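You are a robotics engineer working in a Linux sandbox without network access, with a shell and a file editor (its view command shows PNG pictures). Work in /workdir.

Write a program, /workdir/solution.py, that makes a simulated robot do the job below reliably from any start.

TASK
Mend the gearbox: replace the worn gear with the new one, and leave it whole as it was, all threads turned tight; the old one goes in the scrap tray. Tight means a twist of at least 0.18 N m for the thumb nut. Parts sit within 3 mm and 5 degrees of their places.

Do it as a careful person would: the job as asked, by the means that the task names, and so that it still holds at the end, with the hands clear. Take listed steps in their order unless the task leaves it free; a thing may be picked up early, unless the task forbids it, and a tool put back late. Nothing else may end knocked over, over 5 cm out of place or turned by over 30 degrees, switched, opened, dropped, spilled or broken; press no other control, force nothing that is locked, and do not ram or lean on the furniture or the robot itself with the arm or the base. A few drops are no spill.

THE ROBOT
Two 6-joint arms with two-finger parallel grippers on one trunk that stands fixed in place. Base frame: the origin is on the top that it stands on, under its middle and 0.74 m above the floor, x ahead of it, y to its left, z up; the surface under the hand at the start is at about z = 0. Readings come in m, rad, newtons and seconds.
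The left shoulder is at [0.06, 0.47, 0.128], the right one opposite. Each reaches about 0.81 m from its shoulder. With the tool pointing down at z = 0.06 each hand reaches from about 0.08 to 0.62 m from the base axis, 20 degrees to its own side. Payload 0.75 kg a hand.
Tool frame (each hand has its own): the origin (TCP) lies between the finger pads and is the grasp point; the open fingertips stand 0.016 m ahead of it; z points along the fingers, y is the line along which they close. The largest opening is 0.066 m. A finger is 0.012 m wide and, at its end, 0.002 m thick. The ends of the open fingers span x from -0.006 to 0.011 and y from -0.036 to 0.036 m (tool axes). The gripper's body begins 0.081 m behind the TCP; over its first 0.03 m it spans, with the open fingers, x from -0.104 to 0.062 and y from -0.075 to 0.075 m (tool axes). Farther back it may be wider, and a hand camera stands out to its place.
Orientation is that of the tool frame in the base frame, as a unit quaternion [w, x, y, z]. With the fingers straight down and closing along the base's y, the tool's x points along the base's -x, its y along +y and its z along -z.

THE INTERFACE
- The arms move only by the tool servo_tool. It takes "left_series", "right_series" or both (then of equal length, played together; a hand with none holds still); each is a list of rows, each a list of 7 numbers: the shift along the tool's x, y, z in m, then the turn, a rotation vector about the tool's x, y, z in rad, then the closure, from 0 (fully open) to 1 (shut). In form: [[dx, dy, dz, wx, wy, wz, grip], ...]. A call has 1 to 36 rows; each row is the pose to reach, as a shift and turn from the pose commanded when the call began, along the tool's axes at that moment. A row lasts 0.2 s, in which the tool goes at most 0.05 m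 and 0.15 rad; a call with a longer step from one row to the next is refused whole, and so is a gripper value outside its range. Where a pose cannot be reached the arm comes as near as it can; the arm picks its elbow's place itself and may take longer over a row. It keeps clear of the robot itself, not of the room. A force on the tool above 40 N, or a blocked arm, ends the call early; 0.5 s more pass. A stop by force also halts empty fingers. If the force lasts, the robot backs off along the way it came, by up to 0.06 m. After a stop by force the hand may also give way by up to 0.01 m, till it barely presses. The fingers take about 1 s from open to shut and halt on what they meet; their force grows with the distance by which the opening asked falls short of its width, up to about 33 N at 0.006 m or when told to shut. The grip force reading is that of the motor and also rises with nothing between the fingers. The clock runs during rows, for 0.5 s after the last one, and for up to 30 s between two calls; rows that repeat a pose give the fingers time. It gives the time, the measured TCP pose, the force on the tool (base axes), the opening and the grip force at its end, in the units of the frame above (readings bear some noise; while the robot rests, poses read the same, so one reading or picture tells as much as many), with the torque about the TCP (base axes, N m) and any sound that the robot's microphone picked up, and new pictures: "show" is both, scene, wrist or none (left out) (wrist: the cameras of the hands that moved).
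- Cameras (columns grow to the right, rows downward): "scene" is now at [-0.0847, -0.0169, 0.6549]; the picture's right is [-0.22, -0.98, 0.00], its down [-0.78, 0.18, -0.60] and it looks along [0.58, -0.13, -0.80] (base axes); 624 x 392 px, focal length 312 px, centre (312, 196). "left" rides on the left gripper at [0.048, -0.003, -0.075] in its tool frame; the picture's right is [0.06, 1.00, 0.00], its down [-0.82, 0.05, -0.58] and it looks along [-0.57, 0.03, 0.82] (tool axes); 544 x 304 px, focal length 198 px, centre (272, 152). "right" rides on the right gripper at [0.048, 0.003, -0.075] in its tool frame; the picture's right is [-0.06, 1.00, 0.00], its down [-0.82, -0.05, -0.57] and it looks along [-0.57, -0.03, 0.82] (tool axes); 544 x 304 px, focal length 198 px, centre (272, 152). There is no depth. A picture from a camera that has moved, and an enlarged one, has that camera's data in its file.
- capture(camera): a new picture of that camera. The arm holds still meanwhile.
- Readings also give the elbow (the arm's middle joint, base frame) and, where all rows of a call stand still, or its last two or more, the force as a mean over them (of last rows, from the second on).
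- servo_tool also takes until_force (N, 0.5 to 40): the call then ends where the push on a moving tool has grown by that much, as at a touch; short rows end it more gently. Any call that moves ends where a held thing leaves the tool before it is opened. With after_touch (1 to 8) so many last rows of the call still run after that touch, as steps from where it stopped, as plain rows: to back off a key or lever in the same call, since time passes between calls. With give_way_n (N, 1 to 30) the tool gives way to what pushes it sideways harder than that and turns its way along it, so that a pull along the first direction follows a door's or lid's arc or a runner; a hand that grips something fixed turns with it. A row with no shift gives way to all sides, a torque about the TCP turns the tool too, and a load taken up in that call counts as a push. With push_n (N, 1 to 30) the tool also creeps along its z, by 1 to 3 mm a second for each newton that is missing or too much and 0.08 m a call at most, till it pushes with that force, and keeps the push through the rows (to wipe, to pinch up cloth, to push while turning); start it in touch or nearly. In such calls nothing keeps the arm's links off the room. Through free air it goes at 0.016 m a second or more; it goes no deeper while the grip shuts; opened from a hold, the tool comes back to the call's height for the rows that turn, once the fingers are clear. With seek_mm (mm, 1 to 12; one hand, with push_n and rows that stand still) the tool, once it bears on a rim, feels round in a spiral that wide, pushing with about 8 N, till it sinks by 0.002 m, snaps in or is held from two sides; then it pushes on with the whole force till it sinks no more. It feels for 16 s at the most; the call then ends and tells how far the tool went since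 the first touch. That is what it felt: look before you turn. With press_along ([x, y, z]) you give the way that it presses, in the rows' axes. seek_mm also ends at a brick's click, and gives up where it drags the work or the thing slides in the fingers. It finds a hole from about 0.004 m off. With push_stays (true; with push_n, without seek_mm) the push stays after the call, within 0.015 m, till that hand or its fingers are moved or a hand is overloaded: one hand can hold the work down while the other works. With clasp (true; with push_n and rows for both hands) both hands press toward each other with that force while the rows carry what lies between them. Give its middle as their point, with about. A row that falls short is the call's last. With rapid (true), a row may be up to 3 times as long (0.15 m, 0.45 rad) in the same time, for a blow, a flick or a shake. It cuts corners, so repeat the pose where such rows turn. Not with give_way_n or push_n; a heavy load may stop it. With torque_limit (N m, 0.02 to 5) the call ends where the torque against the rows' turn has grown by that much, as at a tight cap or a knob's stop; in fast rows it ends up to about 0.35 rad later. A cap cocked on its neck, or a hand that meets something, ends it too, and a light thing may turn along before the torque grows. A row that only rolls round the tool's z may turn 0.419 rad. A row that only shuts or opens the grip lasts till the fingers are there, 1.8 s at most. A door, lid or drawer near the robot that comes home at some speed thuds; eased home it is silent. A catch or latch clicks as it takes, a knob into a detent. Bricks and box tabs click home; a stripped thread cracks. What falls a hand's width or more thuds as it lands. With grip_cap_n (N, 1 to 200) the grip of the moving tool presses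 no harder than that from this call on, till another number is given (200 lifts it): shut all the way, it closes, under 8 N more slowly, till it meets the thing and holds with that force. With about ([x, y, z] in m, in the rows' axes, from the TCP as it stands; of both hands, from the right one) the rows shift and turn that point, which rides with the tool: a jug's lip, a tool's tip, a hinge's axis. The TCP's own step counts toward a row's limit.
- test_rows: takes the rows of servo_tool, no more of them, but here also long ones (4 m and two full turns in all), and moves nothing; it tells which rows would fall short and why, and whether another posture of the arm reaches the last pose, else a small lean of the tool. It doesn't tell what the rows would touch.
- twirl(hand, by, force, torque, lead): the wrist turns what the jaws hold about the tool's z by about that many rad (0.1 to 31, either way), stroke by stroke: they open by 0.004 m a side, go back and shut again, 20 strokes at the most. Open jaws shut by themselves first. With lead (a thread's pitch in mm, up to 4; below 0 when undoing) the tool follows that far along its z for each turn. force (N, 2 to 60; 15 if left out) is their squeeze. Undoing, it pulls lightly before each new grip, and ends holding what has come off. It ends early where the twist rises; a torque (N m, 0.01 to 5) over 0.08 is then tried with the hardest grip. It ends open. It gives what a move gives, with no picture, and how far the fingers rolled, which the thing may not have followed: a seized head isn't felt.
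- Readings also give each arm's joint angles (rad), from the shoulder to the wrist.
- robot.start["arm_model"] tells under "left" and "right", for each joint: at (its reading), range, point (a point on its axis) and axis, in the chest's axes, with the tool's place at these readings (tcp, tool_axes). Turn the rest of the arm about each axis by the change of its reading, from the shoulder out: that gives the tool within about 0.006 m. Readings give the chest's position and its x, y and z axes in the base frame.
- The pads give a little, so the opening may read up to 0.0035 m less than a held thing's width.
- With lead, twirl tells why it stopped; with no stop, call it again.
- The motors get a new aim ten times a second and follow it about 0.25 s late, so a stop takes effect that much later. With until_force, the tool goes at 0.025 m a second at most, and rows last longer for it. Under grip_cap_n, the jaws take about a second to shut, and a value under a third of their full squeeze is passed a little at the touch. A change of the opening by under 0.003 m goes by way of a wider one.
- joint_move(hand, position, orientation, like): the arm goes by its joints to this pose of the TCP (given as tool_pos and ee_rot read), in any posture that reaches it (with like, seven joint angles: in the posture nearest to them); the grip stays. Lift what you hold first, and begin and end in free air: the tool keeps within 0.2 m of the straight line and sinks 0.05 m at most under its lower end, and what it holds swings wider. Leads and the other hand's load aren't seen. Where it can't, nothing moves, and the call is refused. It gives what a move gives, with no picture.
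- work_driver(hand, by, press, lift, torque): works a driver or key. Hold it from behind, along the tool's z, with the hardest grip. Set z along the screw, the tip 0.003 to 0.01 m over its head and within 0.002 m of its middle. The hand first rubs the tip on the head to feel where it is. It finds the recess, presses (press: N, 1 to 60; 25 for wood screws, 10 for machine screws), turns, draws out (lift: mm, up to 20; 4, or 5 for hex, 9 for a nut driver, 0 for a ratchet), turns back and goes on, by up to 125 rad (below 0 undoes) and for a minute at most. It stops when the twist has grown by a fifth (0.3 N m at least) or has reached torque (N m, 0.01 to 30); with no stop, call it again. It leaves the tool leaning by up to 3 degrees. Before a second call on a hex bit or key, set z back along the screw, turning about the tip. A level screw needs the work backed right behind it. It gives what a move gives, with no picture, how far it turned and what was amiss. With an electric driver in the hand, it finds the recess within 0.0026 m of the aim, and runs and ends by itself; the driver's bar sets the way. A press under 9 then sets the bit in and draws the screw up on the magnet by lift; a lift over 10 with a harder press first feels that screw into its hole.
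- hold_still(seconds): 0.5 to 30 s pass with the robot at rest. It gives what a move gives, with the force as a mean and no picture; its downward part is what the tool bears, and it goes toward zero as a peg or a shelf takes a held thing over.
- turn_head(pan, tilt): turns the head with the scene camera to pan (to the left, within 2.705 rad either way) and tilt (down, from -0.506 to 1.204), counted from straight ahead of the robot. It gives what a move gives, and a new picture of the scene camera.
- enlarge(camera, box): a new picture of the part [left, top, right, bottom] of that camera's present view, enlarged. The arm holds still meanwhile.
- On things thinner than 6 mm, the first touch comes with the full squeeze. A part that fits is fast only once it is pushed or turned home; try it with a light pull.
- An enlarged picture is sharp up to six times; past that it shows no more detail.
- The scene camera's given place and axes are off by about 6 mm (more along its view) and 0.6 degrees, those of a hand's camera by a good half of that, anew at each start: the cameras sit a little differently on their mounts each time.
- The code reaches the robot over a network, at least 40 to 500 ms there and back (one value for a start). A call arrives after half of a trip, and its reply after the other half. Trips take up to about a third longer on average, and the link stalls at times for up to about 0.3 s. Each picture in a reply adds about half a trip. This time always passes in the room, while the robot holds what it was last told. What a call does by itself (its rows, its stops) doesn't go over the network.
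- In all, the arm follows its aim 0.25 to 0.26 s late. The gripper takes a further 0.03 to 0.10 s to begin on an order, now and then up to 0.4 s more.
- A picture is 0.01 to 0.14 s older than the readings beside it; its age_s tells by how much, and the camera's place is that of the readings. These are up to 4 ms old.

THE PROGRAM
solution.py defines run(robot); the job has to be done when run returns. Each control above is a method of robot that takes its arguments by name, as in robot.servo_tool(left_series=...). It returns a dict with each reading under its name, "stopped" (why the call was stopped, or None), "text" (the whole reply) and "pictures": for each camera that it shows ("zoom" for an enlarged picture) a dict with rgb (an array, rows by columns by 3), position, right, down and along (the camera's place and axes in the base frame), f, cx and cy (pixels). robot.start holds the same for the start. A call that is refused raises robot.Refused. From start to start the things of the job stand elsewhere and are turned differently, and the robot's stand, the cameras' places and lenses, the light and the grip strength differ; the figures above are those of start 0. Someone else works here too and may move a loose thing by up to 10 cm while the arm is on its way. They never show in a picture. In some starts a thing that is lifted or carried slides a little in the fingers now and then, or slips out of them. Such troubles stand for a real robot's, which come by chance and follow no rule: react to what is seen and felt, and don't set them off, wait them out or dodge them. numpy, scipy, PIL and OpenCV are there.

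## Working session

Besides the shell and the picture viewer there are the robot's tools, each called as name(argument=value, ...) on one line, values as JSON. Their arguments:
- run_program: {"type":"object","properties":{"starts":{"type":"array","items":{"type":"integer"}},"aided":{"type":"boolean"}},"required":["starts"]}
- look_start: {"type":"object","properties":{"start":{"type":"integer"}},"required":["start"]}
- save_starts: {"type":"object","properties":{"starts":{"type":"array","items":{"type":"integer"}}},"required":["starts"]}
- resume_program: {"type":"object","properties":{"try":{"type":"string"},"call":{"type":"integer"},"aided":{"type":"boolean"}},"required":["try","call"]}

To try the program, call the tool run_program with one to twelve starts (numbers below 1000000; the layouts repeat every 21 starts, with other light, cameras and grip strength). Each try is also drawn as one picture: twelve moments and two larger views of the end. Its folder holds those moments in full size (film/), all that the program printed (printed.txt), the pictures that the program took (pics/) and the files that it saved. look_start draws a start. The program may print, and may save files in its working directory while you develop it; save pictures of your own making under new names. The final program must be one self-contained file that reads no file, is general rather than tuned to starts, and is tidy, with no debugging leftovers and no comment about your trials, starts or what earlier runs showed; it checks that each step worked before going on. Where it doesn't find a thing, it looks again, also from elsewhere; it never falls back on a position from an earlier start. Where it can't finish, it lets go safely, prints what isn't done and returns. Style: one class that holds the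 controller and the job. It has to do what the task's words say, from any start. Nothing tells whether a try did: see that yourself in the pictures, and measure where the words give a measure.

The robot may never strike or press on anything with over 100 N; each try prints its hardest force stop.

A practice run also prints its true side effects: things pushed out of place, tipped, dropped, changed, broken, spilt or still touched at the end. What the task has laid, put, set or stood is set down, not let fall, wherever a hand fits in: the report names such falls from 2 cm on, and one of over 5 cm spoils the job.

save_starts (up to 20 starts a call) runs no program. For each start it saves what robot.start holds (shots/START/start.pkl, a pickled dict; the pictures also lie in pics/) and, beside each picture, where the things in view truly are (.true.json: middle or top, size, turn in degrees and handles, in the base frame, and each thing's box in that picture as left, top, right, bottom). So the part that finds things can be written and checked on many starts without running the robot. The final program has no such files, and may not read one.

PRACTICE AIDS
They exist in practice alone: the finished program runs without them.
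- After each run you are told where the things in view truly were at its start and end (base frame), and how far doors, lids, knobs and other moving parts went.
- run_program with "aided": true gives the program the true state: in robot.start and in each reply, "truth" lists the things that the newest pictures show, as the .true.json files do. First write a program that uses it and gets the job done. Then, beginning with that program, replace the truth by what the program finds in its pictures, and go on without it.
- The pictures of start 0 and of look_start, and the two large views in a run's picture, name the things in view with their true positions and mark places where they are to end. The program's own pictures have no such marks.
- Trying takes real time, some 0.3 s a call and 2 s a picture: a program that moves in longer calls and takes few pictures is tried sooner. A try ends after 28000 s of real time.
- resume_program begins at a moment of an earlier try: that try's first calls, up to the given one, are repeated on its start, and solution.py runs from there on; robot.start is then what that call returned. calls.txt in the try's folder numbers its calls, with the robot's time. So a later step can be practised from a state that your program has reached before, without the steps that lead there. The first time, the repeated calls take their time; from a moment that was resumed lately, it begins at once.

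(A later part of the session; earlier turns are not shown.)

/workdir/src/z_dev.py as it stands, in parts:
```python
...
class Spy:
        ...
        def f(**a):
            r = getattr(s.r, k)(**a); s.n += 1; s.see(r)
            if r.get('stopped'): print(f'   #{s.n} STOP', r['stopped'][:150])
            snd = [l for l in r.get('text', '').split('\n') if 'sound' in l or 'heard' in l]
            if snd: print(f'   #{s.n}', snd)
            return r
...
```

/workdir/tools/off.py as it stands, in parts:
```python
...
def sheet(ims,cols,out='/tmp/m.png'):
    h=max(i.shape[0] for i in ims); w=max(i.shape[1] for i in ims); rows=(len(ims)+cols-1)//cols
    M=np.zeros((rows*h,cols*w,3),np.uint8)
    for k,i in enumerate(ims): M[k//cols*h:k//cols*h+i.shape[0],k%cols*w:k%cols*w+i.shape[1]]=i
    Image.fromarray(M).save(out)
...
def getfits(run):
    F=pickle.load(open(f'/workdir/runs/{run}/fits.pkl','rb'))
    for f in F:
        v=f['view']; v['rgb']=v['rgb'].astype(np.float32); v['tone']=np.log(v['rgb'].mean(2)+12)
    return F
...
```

View /tmp/m.png

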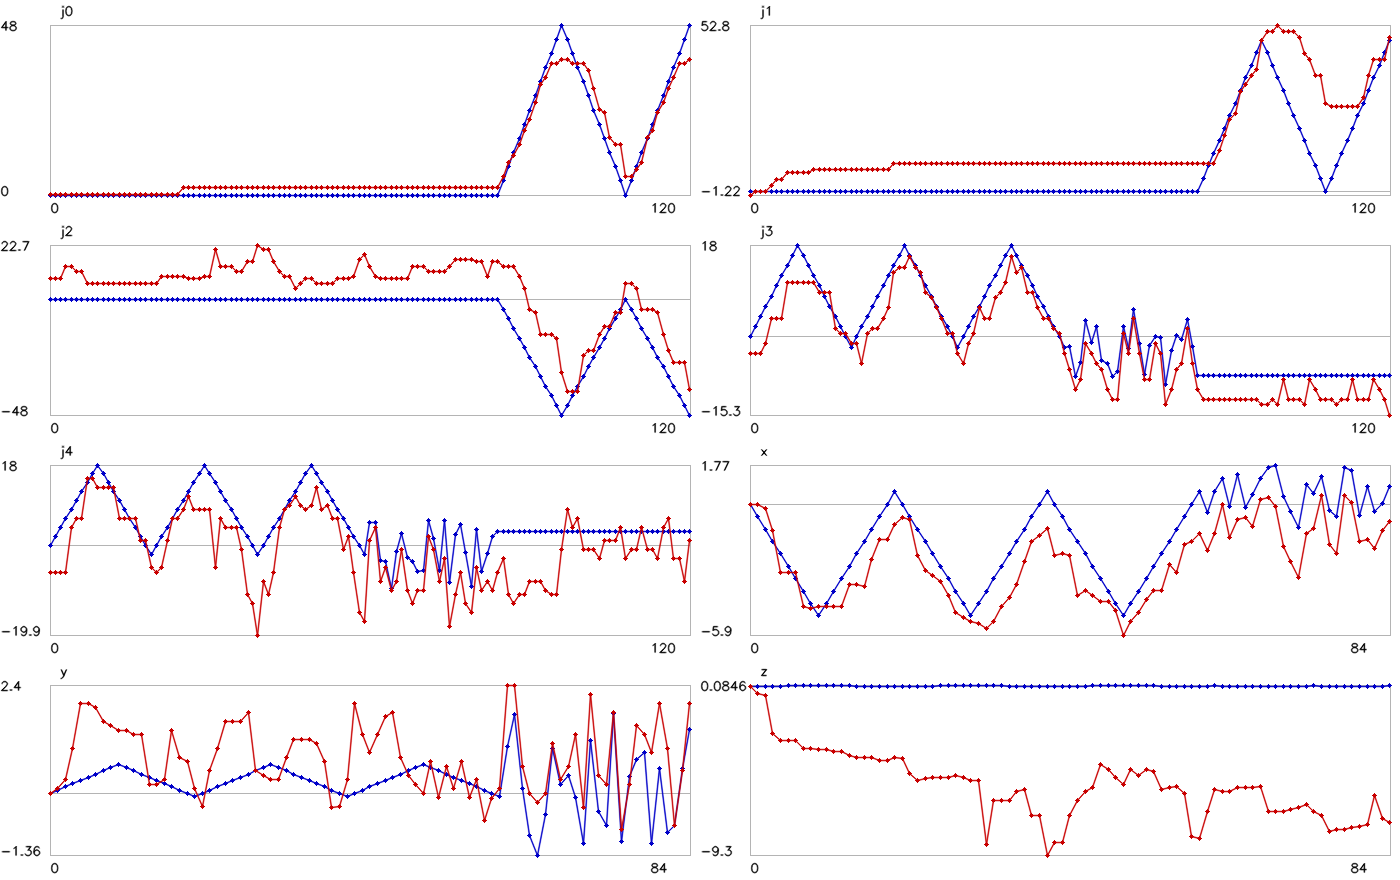

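```bash
cd /workdir && python3 - <<'E'
exec(open('/workdir/tools/off.py').read())
a=np.array(Image.open('runs/011_start0/pics/053_zoom.png').convert('RGB'))
F=getfits('012_start202'); f=[f for f in F if f['n']==101][0]; b=f['view']['rgb']
F=getfits('012_start101'); f=[f for f in F if f['n']==103][0]; c=f['view']['rgb']
g=lambda x,k:np.clip(255*(x/255.*k)**.6,0,255).astype(np.uint8)
d=np.array(Image.open('runs/011_start0/pics/061_zoom.png').convert('RGB'))
sheet([g(a,2.5),g(b,1.5),g(c,1.5),g(d,2)],2)
E
```

```text
(no output)
```

View /tmp/m.png

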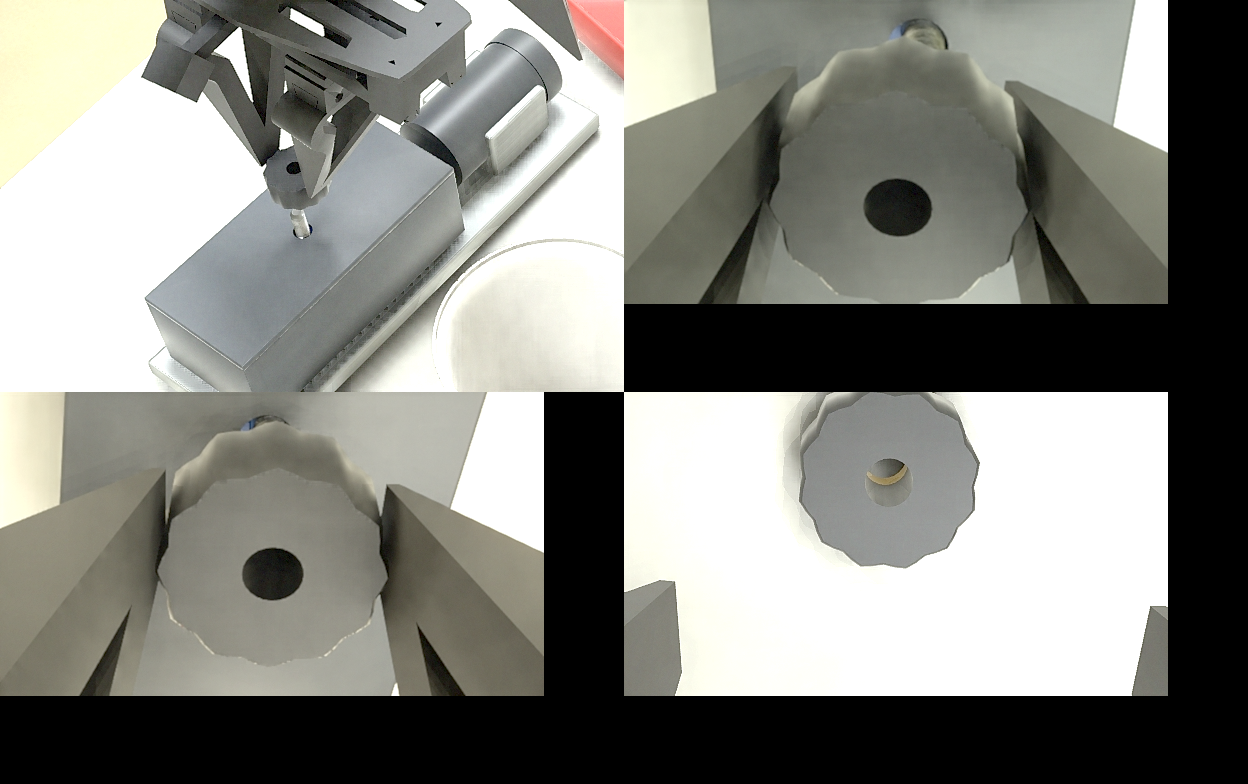

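```bash
cd /workdir && ls -la . src tools runs && cat mk.sh && cat src/a_head.py src/b_arm.py
```

```text
.:
total 84
drwxr-xr-x  8 agent agent  4096 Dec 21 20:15 .
drwxr-xr-x 22 root  root   4096 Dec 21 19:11 ..
-rw-r--r--  1 agent agent    75 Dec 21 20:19 mk.sh
drwxr-xr-x  2 agent agent  4096 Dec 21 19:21 pics
drwxr-xr-x 20 agent agent  4096 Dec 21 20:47 runs
drwxr-xr-x 19 agent agent  4096 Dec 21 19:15 shots
-rw-r--r--  1 agent agent 47726 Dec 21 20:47 solution.py
drwxr-xr-x  2 agent agent  4096 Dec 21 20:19 src
drwxr-xr-x  3 agent agent  4096 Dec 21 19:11 start0
drwxr-xr-x  2 agent agent  4096 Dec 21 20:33 tools

runs:
total 80
drwxr-xr-x 20 agent agent 4096 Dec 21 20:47 .
drwxr-xr-x  8 agent agent 4096 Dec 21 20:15 ..
drwxr-xr-x  3 agent agent 4096 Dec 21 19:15 002_start1
drwxr-xr-x  4 agent agent 4096 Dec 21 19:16 003_start0
drwxr-xr-x  4 agent agent 4096 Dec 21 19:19 004_start0
drwxr-xr-x  4 agent agent 4096 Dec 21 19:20 005_start8
drwxr-xr-x  4 agent agent 4096 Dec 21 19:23 006_start0
drwxr-xr-x  4 agent agent 4096 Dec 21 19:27 007_start0
drwxr-xr-x  4 agent agent 4096 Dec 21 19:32 008_start0
drwxr-xr-x  4 agent agent 4096 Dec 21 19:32 008_start101
drwxr-xr-x  4 agent agent 4096 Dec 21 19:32 008_start202
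drwxr-xr-x  4 agent agent 4096 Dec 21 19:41 009_start0
drwxr-xr-x  4 agent agent 4096 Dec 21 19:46 010_start0
drwxr-xr-x  4 agent agent 4096 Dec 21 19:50 011_start0
drwxr-xr-x  4 agent agent 4096 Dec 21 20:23 012_start0
drwxr-xr-x  4 agent agent 4096 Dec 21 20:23 012_start101
drwxr-xr-x  4 agent agent 4096 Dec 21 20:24 012_start202
drwxr-xr-x  4 agent agent 4096 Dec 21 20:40 013_start0
drwxr-xr-x  4 agent agent 4096 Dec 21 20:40 013_start202
drwxr-xr-x  4 agent agent 4096 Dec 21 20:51 014_start0

src:
total 60
drwxr-xr-x 2 agent agent  4096 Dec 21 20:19 .
drwxr-xr-x 8 agent agent  4096 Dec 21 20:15 ..
-rw-r--r-- 1 agent agent  7456 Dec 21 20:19 a_head.py
-rw-r--r-- 1 agent agent 12129 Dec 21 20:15 b_arm.py
-rw-r--r-- 1 agent agent 10834 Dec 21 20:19 c_eye.py
-rw-r--r-- 1 agent agent 11284 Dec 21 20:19 e_job.py
-rw-r--r-- 1 agent agent  5031 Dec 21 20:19 z_dev.py

tools:
total 52
drwxr-xr-x 2 agent agent 4096 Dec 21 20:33 .
drwxr-xr-x 8 agent agent 4096 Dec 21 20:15 ..
-rw-r--r-- 1 agent agent 1975 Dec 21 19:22 base.py
-rw-r--r-- 1 agent agent 4061 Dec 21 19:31 ctl.py
-rw-r--r-- 1 agent agent 3226 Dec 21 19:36 dev.py
-rw-r--r-- 1 agent agent 1064 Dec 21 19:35 fing.py
-rw-r--r-- 1 agent agent 3262 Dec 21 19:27 lib.py
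-rw-r--r-- 1 agent agent  628 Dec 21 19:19 mont.py
-rw-r--r-- 1 agent agent 4103 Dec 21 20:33 off.py
-rw-r--r-- 1 agent agent  325 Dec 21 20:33 sf.py
-rw-r--r-- 1 agent agent 4145 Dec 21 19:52 vis.py
cat /workdir/src/[a-y]_*.py /workdir/src/z_dev.py - > /workdir/solution.py
"""Replaces the worn gear of a gearbox and closes the gearbox again."""
import cv2
import numpy as np
from numpy.linalg import inv, norm
from scipy.spatial import ConvexHull
from scipy.spatial.transform import Rotation

UP = np.array([0.0, 0.0, 1.0])
FLIP = np.diag([1.0, -1.0, -1.0, 1.0])
DARK, ANY, LINE = 1, 0, 2  # Kinds of edge: darker inside, any step, thin dark line.


def frame(place=(0, 0, 0), turn=(0, 0, 0)):
    pose = np.eye(4)
    pose[:3, :3], pose[:3, 3] = Rotation.from_rotvec(turn).as_matrix(), place
    return pose


def spin(angle):
    return frame(turn=angle * UP)


def shifted(pose, shift):
    return frame(shift) @ pose


def apply(pose, points):
    return np.asarray(points, float) @ pose[:3, :3].T + pose[:3, 3]


def offset(goal, pose):
    """The shift and the rotation vector, in base axes, that take pose to goal."""
    turn = Rotation.from_matrix(goal[:3, :3] @ pose[:3, :3].T).as_rotvec()
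    return np.r_[goal[:3, 3] - pose[:3, 3], turn]


def moved(pose, step):
    result = frame(pose[:3, 3] + step[:3], step[3:])
    result[:3, :3] = result[:3, :3] @ pose[:3, :3]
    return result


def yaw(pose):
    return np.arctan2(pose[1, 0], pose[0, 0])


def tilt(pose):
    return np.arccos(np.clip(pose[2, 2], -1, 1))


def wrap(angle, period=2 * np.pi):
    return (angle + period / 2) % period - period / 2


def chain(corners, step, kind):
    """Edge samples (point, tangent, kind) along a line of corners."""
    rows = []
    for a, b in zip(np.array(corners[:-1], float), np.array(corners[1:], float)):
        count = max(1, round(norm(b - a) / step))
        rows += [[*(a + (b - a) * (i + 0.5) / count), *((b - a) / norm(b - a)), kind] for i in range(count)]
    return np.array(rows)


def loop(corners, z, step, kind=ANY):
    return chain([(x, y, z) for x, y in [*corners, corners[0]]], step, kind)


def oblong(x0, x1, y):
    return [(x0, -y), (x1, -y), (x1, y), (x0, y)]


def star(count, profile, x=0.0):
    """An outline that repeats a profile of (radius, sideways offset) count times round (x, 0)."""
    return [(x + r * np.cos(a) - s * np.sin(a), r * np.sin(a) + s * np.cos(a))
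            for a in np.arange(count) * 2 * np.pi / count for r, s in profile]


def ring(radius, z, x=0.0, count=24, kind=ANY):
    return loop(star(count, [(radius / np.cos(np.pi / count), 0)], x), z, 1.0, kind)


def prism(corners, z0, z1):
    return np.array([(x, y, z) for x, y in corners for z in (z0, z1)])


def drum(radius, z0, z1, x=0.0):
    return prism(star(12, [(radius, 0)], x), z0, z1)


def faces(points):
    return np.unique(ConvexHull(points).equations.round(6), axis=0)


def project(view, points):
    local = (np.asarray(points, float) - view["pose"][:3, 3]) @ view["pose"][:3, :3]
    return view["centre"] + view["f"] * local[..., :2] / np.maximum(local[..., 2:], 1e-3)


def sample(image, pixels):
    """Values of an image at rows of pixel positions; zero outside it."""
    return cv2.remap(image, (pixels - 0.5).astype(np.float32), None, cv2.INTER_LINEAR)


TEETH = star(22, [(0.01935, -0.00145), (0.0212, -0.0012), (0.0233, -0.0004),
                  (0.0233, 0.0004), (0.0212, 0.0012), (0.01935, 0.00145)])
LOBES = star(12, [(0.0128, -0.0012), (0.0128, 0.0012), (0.0119, 0.0032)])
LID = [(x, y, 0.046) for x, y in oblong(-0.0642, 0.0642, 0.029)]
GEAR = dict(
    edges=[ring(0.0073, 0.026, count=36), ring(0.0034, 0.026), ring(0.0075, 0.010)],
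    teeth=[loop(TEETH, 0.010, 0.002)],
    solids=[drum(0.0235, 0, 0.010), drum(0.0077, 0.010, 0.026)],
    seat=(0.034, 0, 0.018), post=0.050, pitch=np.pi / 11, width=0.015, hold=(0.002, 0, 0.029), radius=0.024)

# Each part in its own frame: the origin is the middle of its underside. The seat is its place in the
# housing, post the height of the shaft that it slides onto, hold the point at which the tool grips it.
PARTS = {
    "thumb nut": dict(
        edges=[ring(0.0033, 0.016)],
        teeth=[loop(LOBES, 0.016, 0.0015), loop(LOBES, 0.0, 0.003)],
        solids=[drum(0.0125, 0, 0.0135)],
        seat=(0, 0, 0.058), post=0.072, pitch=np.pi / 6, width=0.026, hold=(0, 0, 0.019), radius=0.013),
    "cover": dict(
        edges=[chain((LID + LID)[i:i + 2], 0.002, ANY if i % 2 else DARK) for i in range(4)] + [ring(0.004, 0.046)],
        teeth=[],
        solids=[prism(oblong(-0.064, 0.064, 0.029), 0, 0.046)],
        seat=(0, 0, 0.012), post=0.072, pitch=np.pi, width=0.058, hold=(0, 0, 0.045), radius=0.071),
    "double gear": dict(
        edges=[ring(0.0083, 0.035, count=36), ring(0.0034, 0.035), ring(0.0085, 0.023)],
        teeth=[loop(TEETH, 0.023, 0.002)],
        solids=[drum(0.0135, 0, 0.013), drum(0.0235, 0.013, 0.023), drum(0.0087, 0.023, 0.035)],
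        seat=(0, 0, 0.018), post=0.072, pitch=np.pi / 11, width=0.017, hold=(0.002, 0, 0.0415), radius=0.024),
    "worn gear": GEAR,
    "new gear": GEAR,
}

# The housing's origin lies on the table under the stud; its x points away from the motor.
HOUSING = dict(
    edges=[loop(oblong(-0.0599, 0.0599, 0.0247), 0.0138, 0.002, LINE),
           loop(oblong(-0.155, 0.072, 0.036), 0.0105, 0.004, DARK),
           ring(0.0064, 0.046, -0.034), ring(0.0018, 0.050, -0.034, 16),
           ring(0.0018, 0.050, 0.034, 16), ring(0.002, 0.0718, 0, 16)],
    solids=[prism(oblong(-0.155, 0.072, 0.036), 0, 0.0102), prism(oblong(-0.152, -0.078, 0.026), 0.012, 0.071),
            drum(0.0135, 0.031, 0.041, -0.034), drum(0.0065, 0.016, 0.046, -0.034),
            drum(0.003, 0.016, 0.072), drum(0.003, 0.016, 0.050, 0.034)])
TRAY = dict(
    edges=[loop(oblong(-0.055, 0.055, 0.045), 0.028, 0.003)],
    solids=[prism(oblong(-0.055, 0.055, 0.045), 0, 0.028)])
CUP = dict(edges=[ring(0.044, 0.112, count=48)], solids=[drum(0.047, 0, 0.112)])
BLOCK = dict(solids=[drum(0.04, 0, 0.012), drum(0.006, 0, 0.05)])
BOARD = [(-0.21, -0.0965, 0.0), (0.21, -0.0965, 0.0), (0.21, 0.06, 0.265), (-0.21, 0.06, 0.265)]
LEAFLET = dict(
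    edges=[chain(BOARD + BOARD[:1], 0.008, ANY)],
    solids=[np.vstack([BOARD, np.array(BOARD[2:]) - (0, 0.004, 0), [(-0.21, 0.0965, 0), (0.21, 0.0965, 0)]])])
SHAPES = {**PARTS, "housing": HOUSING, "tray": TRAY, "cup": CUP, "block": BLOCK, "leaflet": LEAFLET}


class GearboxMender:
    """Controls both arms and the cameras, and does the job with them."""

    HANDS = ("left", "right")
    JOINTS = [0, 1, 3, 4, 5, 6]
    PLAY = np.array([3.5, 12.0, 5.5, 1.0, 0.5, 3.5]) * 1e-3  # How far friction keeps each joint behind its aim.
    OPENING = 0.066

    def __init__(self, robot):
        self.robot = robot
        self.random = np.random.default_rng(0)
        self.arms = {hand: self.describe_arm(hand) for hand in self.HANDS}
        self.lenses = {name: self.as_view(picture) for name, picture in robot.start["pictures"].items()}
        self.q, self.reading = {}, {}
        self.note(robot.start)
        for hand, arm in self.arms.items():
            arm["mount"] = inv(self.forward(hand, self.q[hand])[0]) @ self.lenses[hand]["pose"]
        self.hulls = {name: [faces(points) for points in shape["solids"]] for name, shape in SHAPES.items()}
        self.place = {}  # Where each thing that is not in a hand was last seen.
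        self.held = {}  # For each hand that holds a part: its name and its pose in the tool frame.
        self.fitted = ["worn gear", "double gear", "cover", "thumb nut"]  # The parts that are in the housing.
        self.turned = dict.fromkeys(PARTS, 0.0)  # How each part is to be turned in the housing.

    # ---------------------------------------------------------------- arm model

    def describe_arm(self, hand):
        start = self.robot.start
        model = start["arm_model"][hand]
        at, limits, points, axes = (np.array(model[key])[self.JOINTS] for key in ("at", "range", "point", "axis"))
        tool = frame(np.add(model["tcp"], start["chest position"]),
                     Rotation.from_matrix(np.transpose(model["tool_axes"])).as_rotvec())
        return dict(at=at, limits=limits.T, points=points + start["chest position"], tool=tool,
                    axes=axes / norm(axes, axis=1)[:, None], closure=0.0, lag=np.zeros(6),
                    error=np.zeros(9), doubt=np.diag([0.04] * 6 + [0.004] * 3) ** 2)

    def forward(self, hand, q):
        """The tool's pose, its Jacobian and the joints' places for these joint angles."""
        arm = self.arms[hand]
        turns = Rotation.from_rotvec(arm["axes"] * (q - arm["at"])[:, None]).as_matrix()
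        link, points, axes = np.eye(4), [], []
        for point, axis, turn in zip(arm["points"], arm["axes"], turns):
            points.append(link[:3, :3] @ point + link[:3, 3])
            axes.append(link[:3, :3] @ axis)
            link[:3, :3] = link[:3, :3] @ turn
            link[:3, 3] = points[-1] - link[:3, :3] @ point
        pose, points, axes = link @ arm["tool"], np.array(points), np.array(axes)
        return pose, np.vstack([np.cross(axes, pose[:3, 3] - points).T, axes.T]), points

    def inverse(self, hand, goal, q):
        low, high = self.arms[hand]["limits"] + [[0, 0, 0.25, 0, 0, -9], [0, 0, 0, 0, 0, 9]]
        for _ in range(30):
            pose, jacobian, _ = self.forward(hand, q)
            miss = offset(goal, pose)
            if np.abs(miss).max() < 1e-5:
                break
            step = np.linalg.solve(jacobian.T @ jacobian + 1e-5 * np.eye(6), jacobian.T @ miss)
            q = np.clip(q + step * min(1, 0.4 / np.abs(step).max()), low, high)
        return q

    def tool(self, hand, q=None):
        """Where the tool truly is at these joint readings, as far as the cameras have told."""
        error = self.arms[hand]["error"]
        return shifted(self.forward(hand, (self.q[hand] if q is None else q) + error[:6])[0], error[6:])

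    def joints_for(self, hand, goal, near=None):
        """The joint readings that put the tool at goal, or as near as it comes."""
        arm = self.arms[hand]
        seed = arm["at"] if near is None else near
        q = self.inverse(hand, shifted(goal, -arm["error"][6:]), seed + arm["error"][:6]) - arm["error"][:6]
        if near is None:
            q[5] = wrap(q[5])
        return np.clip(q, *arm["limits"])

    def reaches(self, hand, goal):
        return np.abs(offset(goal, self.tool(hand, self.joints_for(hand, goal)))).max() < 0.001

    def learn_error(self, hand, rows, miss, noise, point):
        """Kalman update of the joints' offsets from some rows of the offset of a point fixed to the tool."""
        arm = self.arms[hand]
        pose, jacobian, _ = self.forward(hand, self.q[hand] + arm["error"][:6])
        jacobian[:3] += np.cross(jacobian[3:].T, point - pose[:3, 3]).T
        effect = np.hstack([jacobian, np.eye(6, 3)])[rows]
        gain = arm["doubt"] @ effect.T @ inv(effect @ arm["doubt"] @ effect.T + np.diag(noise) ** 2)
        arm["error"] += gain @ miss
        arm["doubt"] -= gain @ effect @ arm["doubt"]

    def shoulder(self, hand):
        return self.arms[hand]["points"][1]

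    def outward(self, hand, point):
        way = (point - self.shoulder(hand)) * (1, 1, 0)
        return way / norm(way)

    def facing(self, hand, point):
        """The level frame at a point whose x points at the shoulder, as the unrolled tool's x does."""
        way = self.outward(hand, point)
        return frame(point, np.arctan2(-way[1], -way[0]) * UP)

    def leaned(self, hand, pose, angle):
        """The pose with the fingers leaned away from the shoulder."""
        return moved(pose, np.r_[0, 0, 0, angle * np.cross(self.outward(hand, pose[:3, 3]), UP)])

    def clearance(self, hand, q, skip=(), load=True):
        """How far the arm, and what it holds, stays from the table and the known things on it."""
        pose, (_, shoulder, elbow, _, wrist, _) = self.tool(hand, q), self.forward(hand, q)[2]
        bend = moved(frame(), np.r_[0, 0, 0, -0.197 * np.cross(UP, self.outward(hand, wrist))])
        corner = shoulder + 0.98 * apply(bend, elbow - shoulder)
        links = [(shoulder, corner, 0.022), (corner, elbow, 0.035), (elbow, wrist, 0.03),
                 (wrist, apply(pose, (0, 0, -0.11)), 0.035)]
        side = (self.gap(hand) if hand in self.held else self.OPENING) / 2
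        body = [(-0.094, 0, -0.095), (-0.094, 0, -0.125), (-0.055, 0, -0.095), (0.052, 0, -0.085)]
        body += [(x, y, -0.095) for x in (-0.02, 0.02) for y in (-0.065, -0.03, 0.03, 0.065)]
        body += [(0.003, s * (side + y), z) for s in (-1, 1) for y, z in ((0.012, -0.05), (0.002, -0.02))]
        body += [(0.003, s * (side - 0.006), 0.004) for s in (-1, 1)]
        balls = [np.c_[np.linspace(a, b, 10), np.full(10, radius)] for a, b, radius in links]
        balls.append(np.c_[apply(pose, body), np.full(len(body), 0.012)])
        if load and hand in self.held:
            name, grasp = self.held[hand]
            corners = np.vstack(PARTS[name]["solids"])
            corners = apply(pose @ grasp, np.vstack([corners * (x, 1, 1) for x in (0, 0.5, 1)]))
            balls.append(np.c_[corners, np.zeros(len(corners))])
        balls = np.vstack(balls)
        room = balls[:, 2].copy()
        for name, place in self.place.items():
            if name not in skip:
                local = apply(inv(place), balls[:, :3])
                for planes in self.hulls[name]:
                    room = np.minimum(room, (local @ planes[:, :3].T + planes[:, 3]).max(1))
        return (room - balls[:, 3]).min()

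    # ---------------------------------------------------------------- motion

    def note(self, reply):
        self.reading = reply
        for hand in self.HANDS:
            w, x, y, z = reply[hand + "_ee_rot"]
            pose = frame(reply[hand + "_tool_pos"], Rotation.from_quat([x, y, z, w]).as_rotvec())
            self.q[hand] = self.inverse(hand, pose, np.array(reply[hand + "_joint angles"])[self.JOINTS])

    def gap(self, hand):
        return self.reading[hand + "_finger_gap"]

    def play(self, hand, path, touch=False, **options):
        """Runs through joint readings, aiming ahead of each joint by as much as its friction holds it back.

        With touch, the tool may be stopped short by something, and is known to press on it afterwards."""
        arm = self.arms[hand]
        for first in range(0, len(path), 36):
            start, lag = self.q[hand], arm["lag"]
            origin, last, rows = inv(self.forward(hand, start + lag)[0]), start, []
            for q in path[first:first + 36]:
                going = np.abs(q - last) > 0.15 * self.PLAY + 2e-4
                lag = np.where(going, np.sign(q - last) * self.PLAY, np.clip(lag, -self.PLAY, self.PLAY))
                last = np.where(going, q, last)
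                step = offset(origin @ self.forward(hand, last + lag)[0], np.eye(4))
                rows.append([*step.tolist(), arm["closure"]])
            rows = self.paced(rows)
            self.note(self.robot.servo_tool(**{hand + "_series": rows}, **options))
            arm["lag"] = last + lag - self.q[hand]
            if self.reading["stopped"]:
                arm["lag"] = np.zeros(6)
                return False
            if not touch:
                went = np.abs(self.q[hand] - start) > 0.003
                arm["lag"] = np.where(went, lag, np.clip(arm["lag"], -self.PLAY, self.PLAY))
        return True

    @staticmethod
    def paced(rows):
        """Splits the first row, which takes up the joints' lag, where it is too long."""
        first = np.array(rows[0])
        count = int(max(norm(first[:3]) / 0.045, norm(first[3:6]) / 0.145 if norm(first[3:5]) > 0.01 else 0)) + 1
        return [[*(first[:6] * i / count).tolist(), rows[0][6]] for i in range(1, count)] + rows

    def line(self, hand, q, goal, step):
        """Joint readings along a straight line from q to goal, easing in and out."""
        start = self.tool(hand, q)
        way = offset(goal, start)
        count = int(1.5 * max(norm(way[:3]) / step, norm(way[3:]) / 0.11)) + 1
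        path = [q]
        for share in np.linspace(0, 1, count + 1)[1:]:
            path.append(self.joints_for(hand, moved(start, way * share ** 2 * (3 - 2 * share)), path[-1]))
        return path[1:]

    def swing(self, hand, start, end):
        """Joint readings along an even change of all joints, easing in and out."""
        poses = [self.tool(hand, q) for q in np.linspace(start, end, 13)]
        steps = np.array([offset(b, a) for a, b in zip(poses, poses[1:])])
        count = int(18 * max(norm(steps[:, :3], axis=1).max() / 0.035, norm(steps[:, 3:], axis=1).max() / 0.125)) + 1
        return [start + (end - start) * share ** 2 * (3 - 2 * share) for share in np.linspace(0, 1, count + 1)[1:]]

    def slide(self, hand, goal, step=0.02, **options):
        return self.play(hand, self.line(hand, self.q[hand], goal, step), **options)

    def rise(self, hand, height, step=0.02, **options):
        return self.slide(hand, shifted(self.tool(hand), height * UP), step, **options)

    def travel(self, hand, goal):
        """Goes up, across and down to goal, no higher than the things on the way demand."""
        start, end, routes = self.tool(hand), self.joints_for(hand, goal), []
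        for height in np.arange(min(start[2, 3], goal[2, 3]), 0.36, 0.015):
            a, b = (self.joints_for(hand, shifted(pose, max(0, height - pose[2, 3]) * UP), q)
                    for pose, q in ((start, self.q[hand]), (goal, end)))
            routes.append((min(self.clearance(hand, q) for q in np.linspace(a, b, 14)), a, b))
            if routes[-1][0] > 0.012:
                break
        best = max(route[0] for route in routes)
        _, a, b = next(route for route in routes if route[0] >= best - 0.002)
        path = self.swing(hand, self.q[hand], a) + self.swing(hand, a, b) + self.swing(hand, b, end)
        for first in range(0, len(path), 33):
            if not self.play(hand, path[first:first + 33]):
                raise RuntimeError(f"the {hand} arm was stopped on its way")

    def trim(self, hand, point, shift, turn=0.0, **options):
        """Shifts a point that rides with the tool sideways by the wrist alone, whose joints have little friction."""
        pose, jacobian, _ = self.forward(hand, self.q[hand] + self.arms[hand]["error"][:6])
        jacobian[:3] += np.cross(jacobian[3:].T, point - pose[:3, 3]).T
        step = np.linalg.solve(jacobian[[0, 1, 5], 3:], [*shift[:2], turn])
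        return self.play(hand, [self.q[hand] + np.r_[0, 0, 0, step]] * 2, **options)

    def settle(self, hand, goal, point=(0, 0, 0), height=0.002):
        """Brings the tool to goal, most exactly at a point given in the tool frame."""
        for attempt in range(4):
            pose = self.tool(hand)
            miss, turn = apply(goal, point) - apply(pose, point), offset(goal, pose)[3:]
            if attempt < 2 and (abs(miss[2]) > height or norm(miss[:2]) > 0.003 or norm(turn[:2]) > 0.025):
                self.slide(hand, goal, 0.012)
            elif norm(miss[:2]) > 0.0004 or abs(turn[2]) > 0.015:
                self.trim(hand, apply(pose, point), miss, turn[2])
            else:
                break

    def jaws(self, hand, opening, force=None):
        """Opens the fingers to a width, or with a force shuts them on what lies between them."""
        arm = self.arms[hand]
        if np.any(np.abs(arm["lag"]) > 1.2 * self.PLAY):
            self.play(hand, [self.q[hand]])
        arm["closure"] = float(np.clip(1 - opening / self.OPENING, 0, 1))
        row = [0, 0, 0, 0, 0, 0, arm["closure"]]
        self.note(self.robot.servo_tool(**{hand + "_series": [row]}, **({"grip_cap_n": force} if force else {})))
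```

```bash
cd /workdir && cat src/c_eye.py
```

```text
    # ---------------------------------------------------------------- pictures

    @staticmethod
    def as_view(picture):
        axes = np.transpose([picture[key] for key in ("right", "down", "along")])
        rgb = picture["rgb"].astype(np.float32)
        return dict(rgb=rgb, f=picture["f"], centre=np.array([picture["cx"], picture["cy"]], float),
                    pose=frame(picture["position"], Rotation.from_matrix(axes).as_rotvec()),
                    tone=np.log(rgb.mean(2) + 12), fingers=[])

    def finger_shapes(self, hand):
        side = self.gap(hand) / 2 + 0.0004
        corners = np.array([(-0.0025, side, 0.016), (0.0075, side, 0.016), (0.0075, side + 0.002, 0.016),
                            (-0.0025, side + 0.002, 0.016), (-0.011, side, -0.045), (0.024, side + 0.016, -0.045),
                            (0.010, side, -0.045), (0.024, side + 0.03, -0.045), (-0.011, side + 0.03, -0.045)])
        return [apply(self.tool(hand), corners * (1, s, 1)) for s in (-1, 1)]

    def look(self, camera, points=None):
        """A new picture, enlarged to what surrounds the points if any are given."""
        lens = self.lenses[camera]
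        if camera in self.HANDS:
            lens["pose"] = self.tool(camera) @ self.arms[camera]["mount"]
        size = np.array(lens["tone"].shape[::-1])
        box = np.array([[0, 0], size])
        if points is not None:
            pixels = np.clip(project(lens, points), 0, size)
            half = size / 2 * np.clip((np.ptp(pixels, axis=0) / size).max(), 1 / 6, 1)
            middle = np.clip((pixels.min(0) + pixels.max(0)) / 2, half, size - half)
            box = np.array([middle - half, middle + half]).round()
        if np.ptp(box[:, 0]) > 0.9 * size[0]:
            view = self.as_view(self.robot.capture(camera=camera)["pictures"][camera])
        else:
            view = self.as_view(self.robot.enlarge(camera=camera, box=box.astype(int).ravel().tolist())["pictures"]["zoom"])
        if camera in self.HANDS:
            view.update(pose=lens["pose"], fingers=self.finger_shapes(camera))
        return view

    def surround(self, name, pose, margin):
        corners = apply(pose, np.vstack(SHAPES[name]["solids"]))
        return np.vstack([corners + margin * way for way in np.vstack([np.eye(3)[:2], -np.eye(3)[:2]])])

    @staticmethod
    def unhidden(view, bodies, margin=0.0015):
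        """A mask of the pixels that none of these bodies covers."""
        mask = np.ones(view["tone"].shape, np.uint8)
        mask[:2], mask[-2:], mask[:, :2], mask[:, -2:] = 0, 0, 0, 0
        for points in bodies:
            outline = cv2.convexHull(np.clip(project(view, points), -9000, 9000).astype(np.int32))
            rim = margin * view["f"] / norm(points - view["pose"][:3, 3], axis=1).max()
            cv2.fillConvexPoly(mask, outline, 0)
            cv2.polylines(mask, [outline], True, 0, int(2 * rim) + 1)
        return mask.astype(np.float32)

    @staticmethod
    def visible(edges, hulls, eye):
        """The edge samples that the thing's own solids leave in view. Only outlines keep their dark side."""
        points, seen = edges[:, :3], np.ones(len(edges), bool)
        for planes in hulls:
            height, slope = points @ planes[:, :3].T + planes[:, 3] + 0.0004, (eye - points) @ planes[:, :3].T
            crossing = -height / np.where(np.abs(slope) < 1e-9, 1e-9, slope)
            enter, leave = np.where(slope < 0, crossing, 0).max(1), np.where(slope >= 0, crossing, 1).min(1)
            seen &= np.maximum(enter, 0) >= leave
        edges = edges.copy()
        near_side = (np.cross(edges[:, 3:6], UP) * (eye - points)).sum(1) > 0
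        edges[near_side & (edges[:, 6] == DARK), 6] = ANY
        return edges[seen]

    @staticmethod
    def imaged(view, edges, pose):
        """The edge samples' pixels, their outward normals, and how far a step of the pose moves them that way."""
        points = apply(pose, edges[:, :3])
        pixels = project(view, points)
        along = project(view, points + 1e-5 * edges[:, 3:6] @ pose[:3, :3].T) - pixels
        normals = along[:, ::-1] * (-1, 1) / (norm(along, axis=1)[:, None] + 1e-12)
        push = np.stack([((project(view, points + 1e-6 * way) - pixels) * normals).sum(1) / 1e-6
                         for way in np.eye(3)], 1)
        return pixels, normals, np.hstack([push, np.cross(points - pose[:3, 3], push)])

    def search(self, view, mask, edges, pose, spread):
        """Tries many poses within spread of pose, from blurred to sharp, and gives the best matching one."""
        scale = view["f"] / norm(pose[:3, 3] - view["pose"][:3, 3])
        edges = edges[self.random.permutation(len(edges))[:160]]
        _, normals, slopes = self.imaged(view, edges, pose)
        effect = slopes.T @ slopes / len(edges)
        coarse = max(1.2, 0.05 * scale * norm(edges[:, :3].std(0)))
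        cells = np.sqrt(np.linalg.det(np.eye(6) + effect * np.outer(spread, spread) * (1.2 / coarse) ** 2))
        steps = self.random.uniform(-1, 1, (int(np.clip(10 * cells, 600, 30000)), 6)) * spread
        steps[0] = 0
        arms = edges[:, :3] @ pose[:3, :3].T
        for blur in np.geomspace(coarse, np.clip(0.0003 * scale, 0.8, coarse), 6)[[0, 0, 1, 2, 3, 4, 5]]:
            smooth = cv2.GaussianBlur(view["tone"], (0, 0), blur)
            field = np.dstack(np.gradient(smooth)[::-1]) * 2.5 * blur
            field *= (mask / (norm(field, axis=2) + 0.08))[..., None]
            score = []
            for batch in np.array_split(steps, len(steps) // 3000 + 1):
                turns = Rotation.from_rotvec(batch[:, 3:]).as_matrix().transpose(0, 2, 1)
                found = sample(field, project(view, arms @ turns + (pose[:3, 3] + batch[:, :3])[:, None]))
                across, strength = (found * normals).sum(2), np.hypot(found[..., 0], found[..., 1]) + 1e-6
                score.append(np.where(edges[:, 6] == DARK, across, 2 * across ** 2 / strength - strength).mean(1))
            best = steps[np.argsort(-np.concatenate(score))[:30]]
            jitter = np.linalg.cholesky(inv(effect * (2 / blur) ** 2 + np.diag((4 / spread) ** 2)))
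            steps = np.repeat(best, 30, 0) + self.random.normal(size=(900, 6)) @ jitter.T
            steps[::30] = best
        return moved(pose, best[0])

    @staticmethod
    def edge_offsets(view, edges, pixels, normals, reach, width):
        """For each sample, how far along its normal the nearest clear edge lies; NaN where there is none."""
        smooth = cv2.GaussianBlur(view["tone"], (0, 0), 0.7)
        across = np.arange(-reach - width, reach + width + 1)[None, :, None] * normals[:, None]
        tones = sum(sample(smooth, (pixels + side * normals[:, ::-1] * (1, -1))[:, None] + across)
                    for side in (-1.2, 0, 1.2)) / 3
        step = np.gradient(tones, axis=1)[:, width:-width]
        tones = cv2.GaussianBlur(tones, (0, 1), width * 0.35, sigmaY=1e-3)
        inner, middle, outer = tones[:, :-2 * width], tones[:, width:-width], tones[:, 2 * width:]
        groove = ((inner + outer) / 2 - middle - 0.25 * np.abs(inner - outer)) / 2
        clear = np.where(edges[:, 6:] == LINE, groove, np.where(edges[:, 6:] == DARK, step, np.abs(step)))
        a, b, c = clear[:, :-2], clear[:, 1:-1], clear[:, 2:]
        places = np.arange(1 - reach, reach)
        peaks = np.where((b >= c) & (b > a), b, 0)
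        pick = np.arange(len(edges)), np.argmax(np.minimum(peaks, 0.1) * np.exp(-(places / reach) ** 2) + 0.05 * peaks, 1)
        fine = np.clip(0.5 * (a - c)[pick] / np.minimum((a - 2 * b + c)[pick], -1e-9), -0.5, 0.5)
        return np.where(peaks[pick] > 0.012, places[pick[1]] + fine, np.nan)

    def match(self, view, edges, hulls, guess, spread, hidden=()):
        """Fits a thing's edges to a picture. Gives its pose and the share of the edges that were found there.

        Spread tells how far the guess may be off: sideways, in height, in tilt and in yaw."""
        spread = np.array(spread)[[0, 0, 1, 2, 2, 3]]
        mask = self.unhidden(view, [*view["fingers"], *hidden])

        def shown(pose):
            some = self.visible(edges, hulls, apply(inv(pose), view["pose"][:3, 3])) if hulls else edges
            return some[sample(mask, project(view, apply(pose, some[:, :3]))[None])[0] > 0.99] if len(some) else some

        some = shown(guess)
        if len(some) < 15:
            return guess, 0.0
        middle = np.r_[some[:, :3].mean(0), 0, 0, 0, 0]
        there, back = frame(middle[:3]), frame(-middle[:3])
        pose = self.search(view, mask, some - middle, guess @ there, spread)
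        scale = view["f"] / norm(pose[:3, 3] - view["pose"][:3, 3])
        for span in (0.0009, 0.0007, 0.0005, 0.0005, 0.0005):
            some, reach = shown(pose @ back) - middle, max(3, round(span * scale))
            if len(some) < 15:
                return guess, 0.0
            pixels, normals, slopes = self.imaged(view, some, pose)
            misses = self.edge_offsets(view, some, pixels, normals, reach, int(np.clip(0.0014 * scale, 2, 12)))
            found, soft, step = np.isfinite(misses), max(0.5, 0.2 * reach), np.zeros(6)
            slopes, misses, drift = slopes[found], misses[found], offset(pose, guess @ there)
            for _ in range(4):
                weighed = slopes.T * 0.3 / (soft * (1 + ((misses - slopes @ step) / soft) ** 2)) ** 2
                step = np.linalg.solve(weighed @ slopes + np.diag((2 / spread) ** 2),
                                       weighed @ misses - drift * (2 / spread) ** 2)
            pose = moved(pose, step)
        return pose @ back, np.sum(np.abs(misses - slopes @ step) < max(0.8, 0.0002 * scale)) / len(some)

    def match_shape(self, view, name, guess, spread, hidden=()):
        edges = np.vstack(SHAPES[name]["edges"] + SHAPES[name].get("teeth", []))
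        return self.match(view, edges, self.hulls[name], guess, spread, hidden)

    def calibrate(self, hand):
        """Finds where the hand's camera truly sits from where it sees the open fingertips."""
        side = self.OPENING / 2 + 0.0004
        tip = np.array([(0.0152, side + 0.0083, -0.012), (0.0075, side + 0.0016, 0.016), (0.0075, side, 0.016),
                        (-0.0025, side, 0.016), (-0.0054, side, -0.005)])
        edges = np.vstack([chain(tip[i:i + 2], 0.0012, DARK) for i in (0, 2, 3)]
                          + [chain(tip[i:i + 2][::-1] * (1, -1, 1), 0.0012, DARK) for i in (0, 2, 3)])
        pose = self.tool(hand)
        view = self.look(hand, apply(pose, [(x, y, 0.005) for x in (-0.03, 0.03) for y in (-0.052, 0.052)]))
        view["fingers"] = []
        seen, share = self.match(view, edges, None, pose, (0.01, 0.01, 0.008, 0.008))
        if share > 0.5:
            self.arms[hand]["mount"] = inv(seen) @ pose @ self.arms[hand]["mount"]
        return share > 0.5
```

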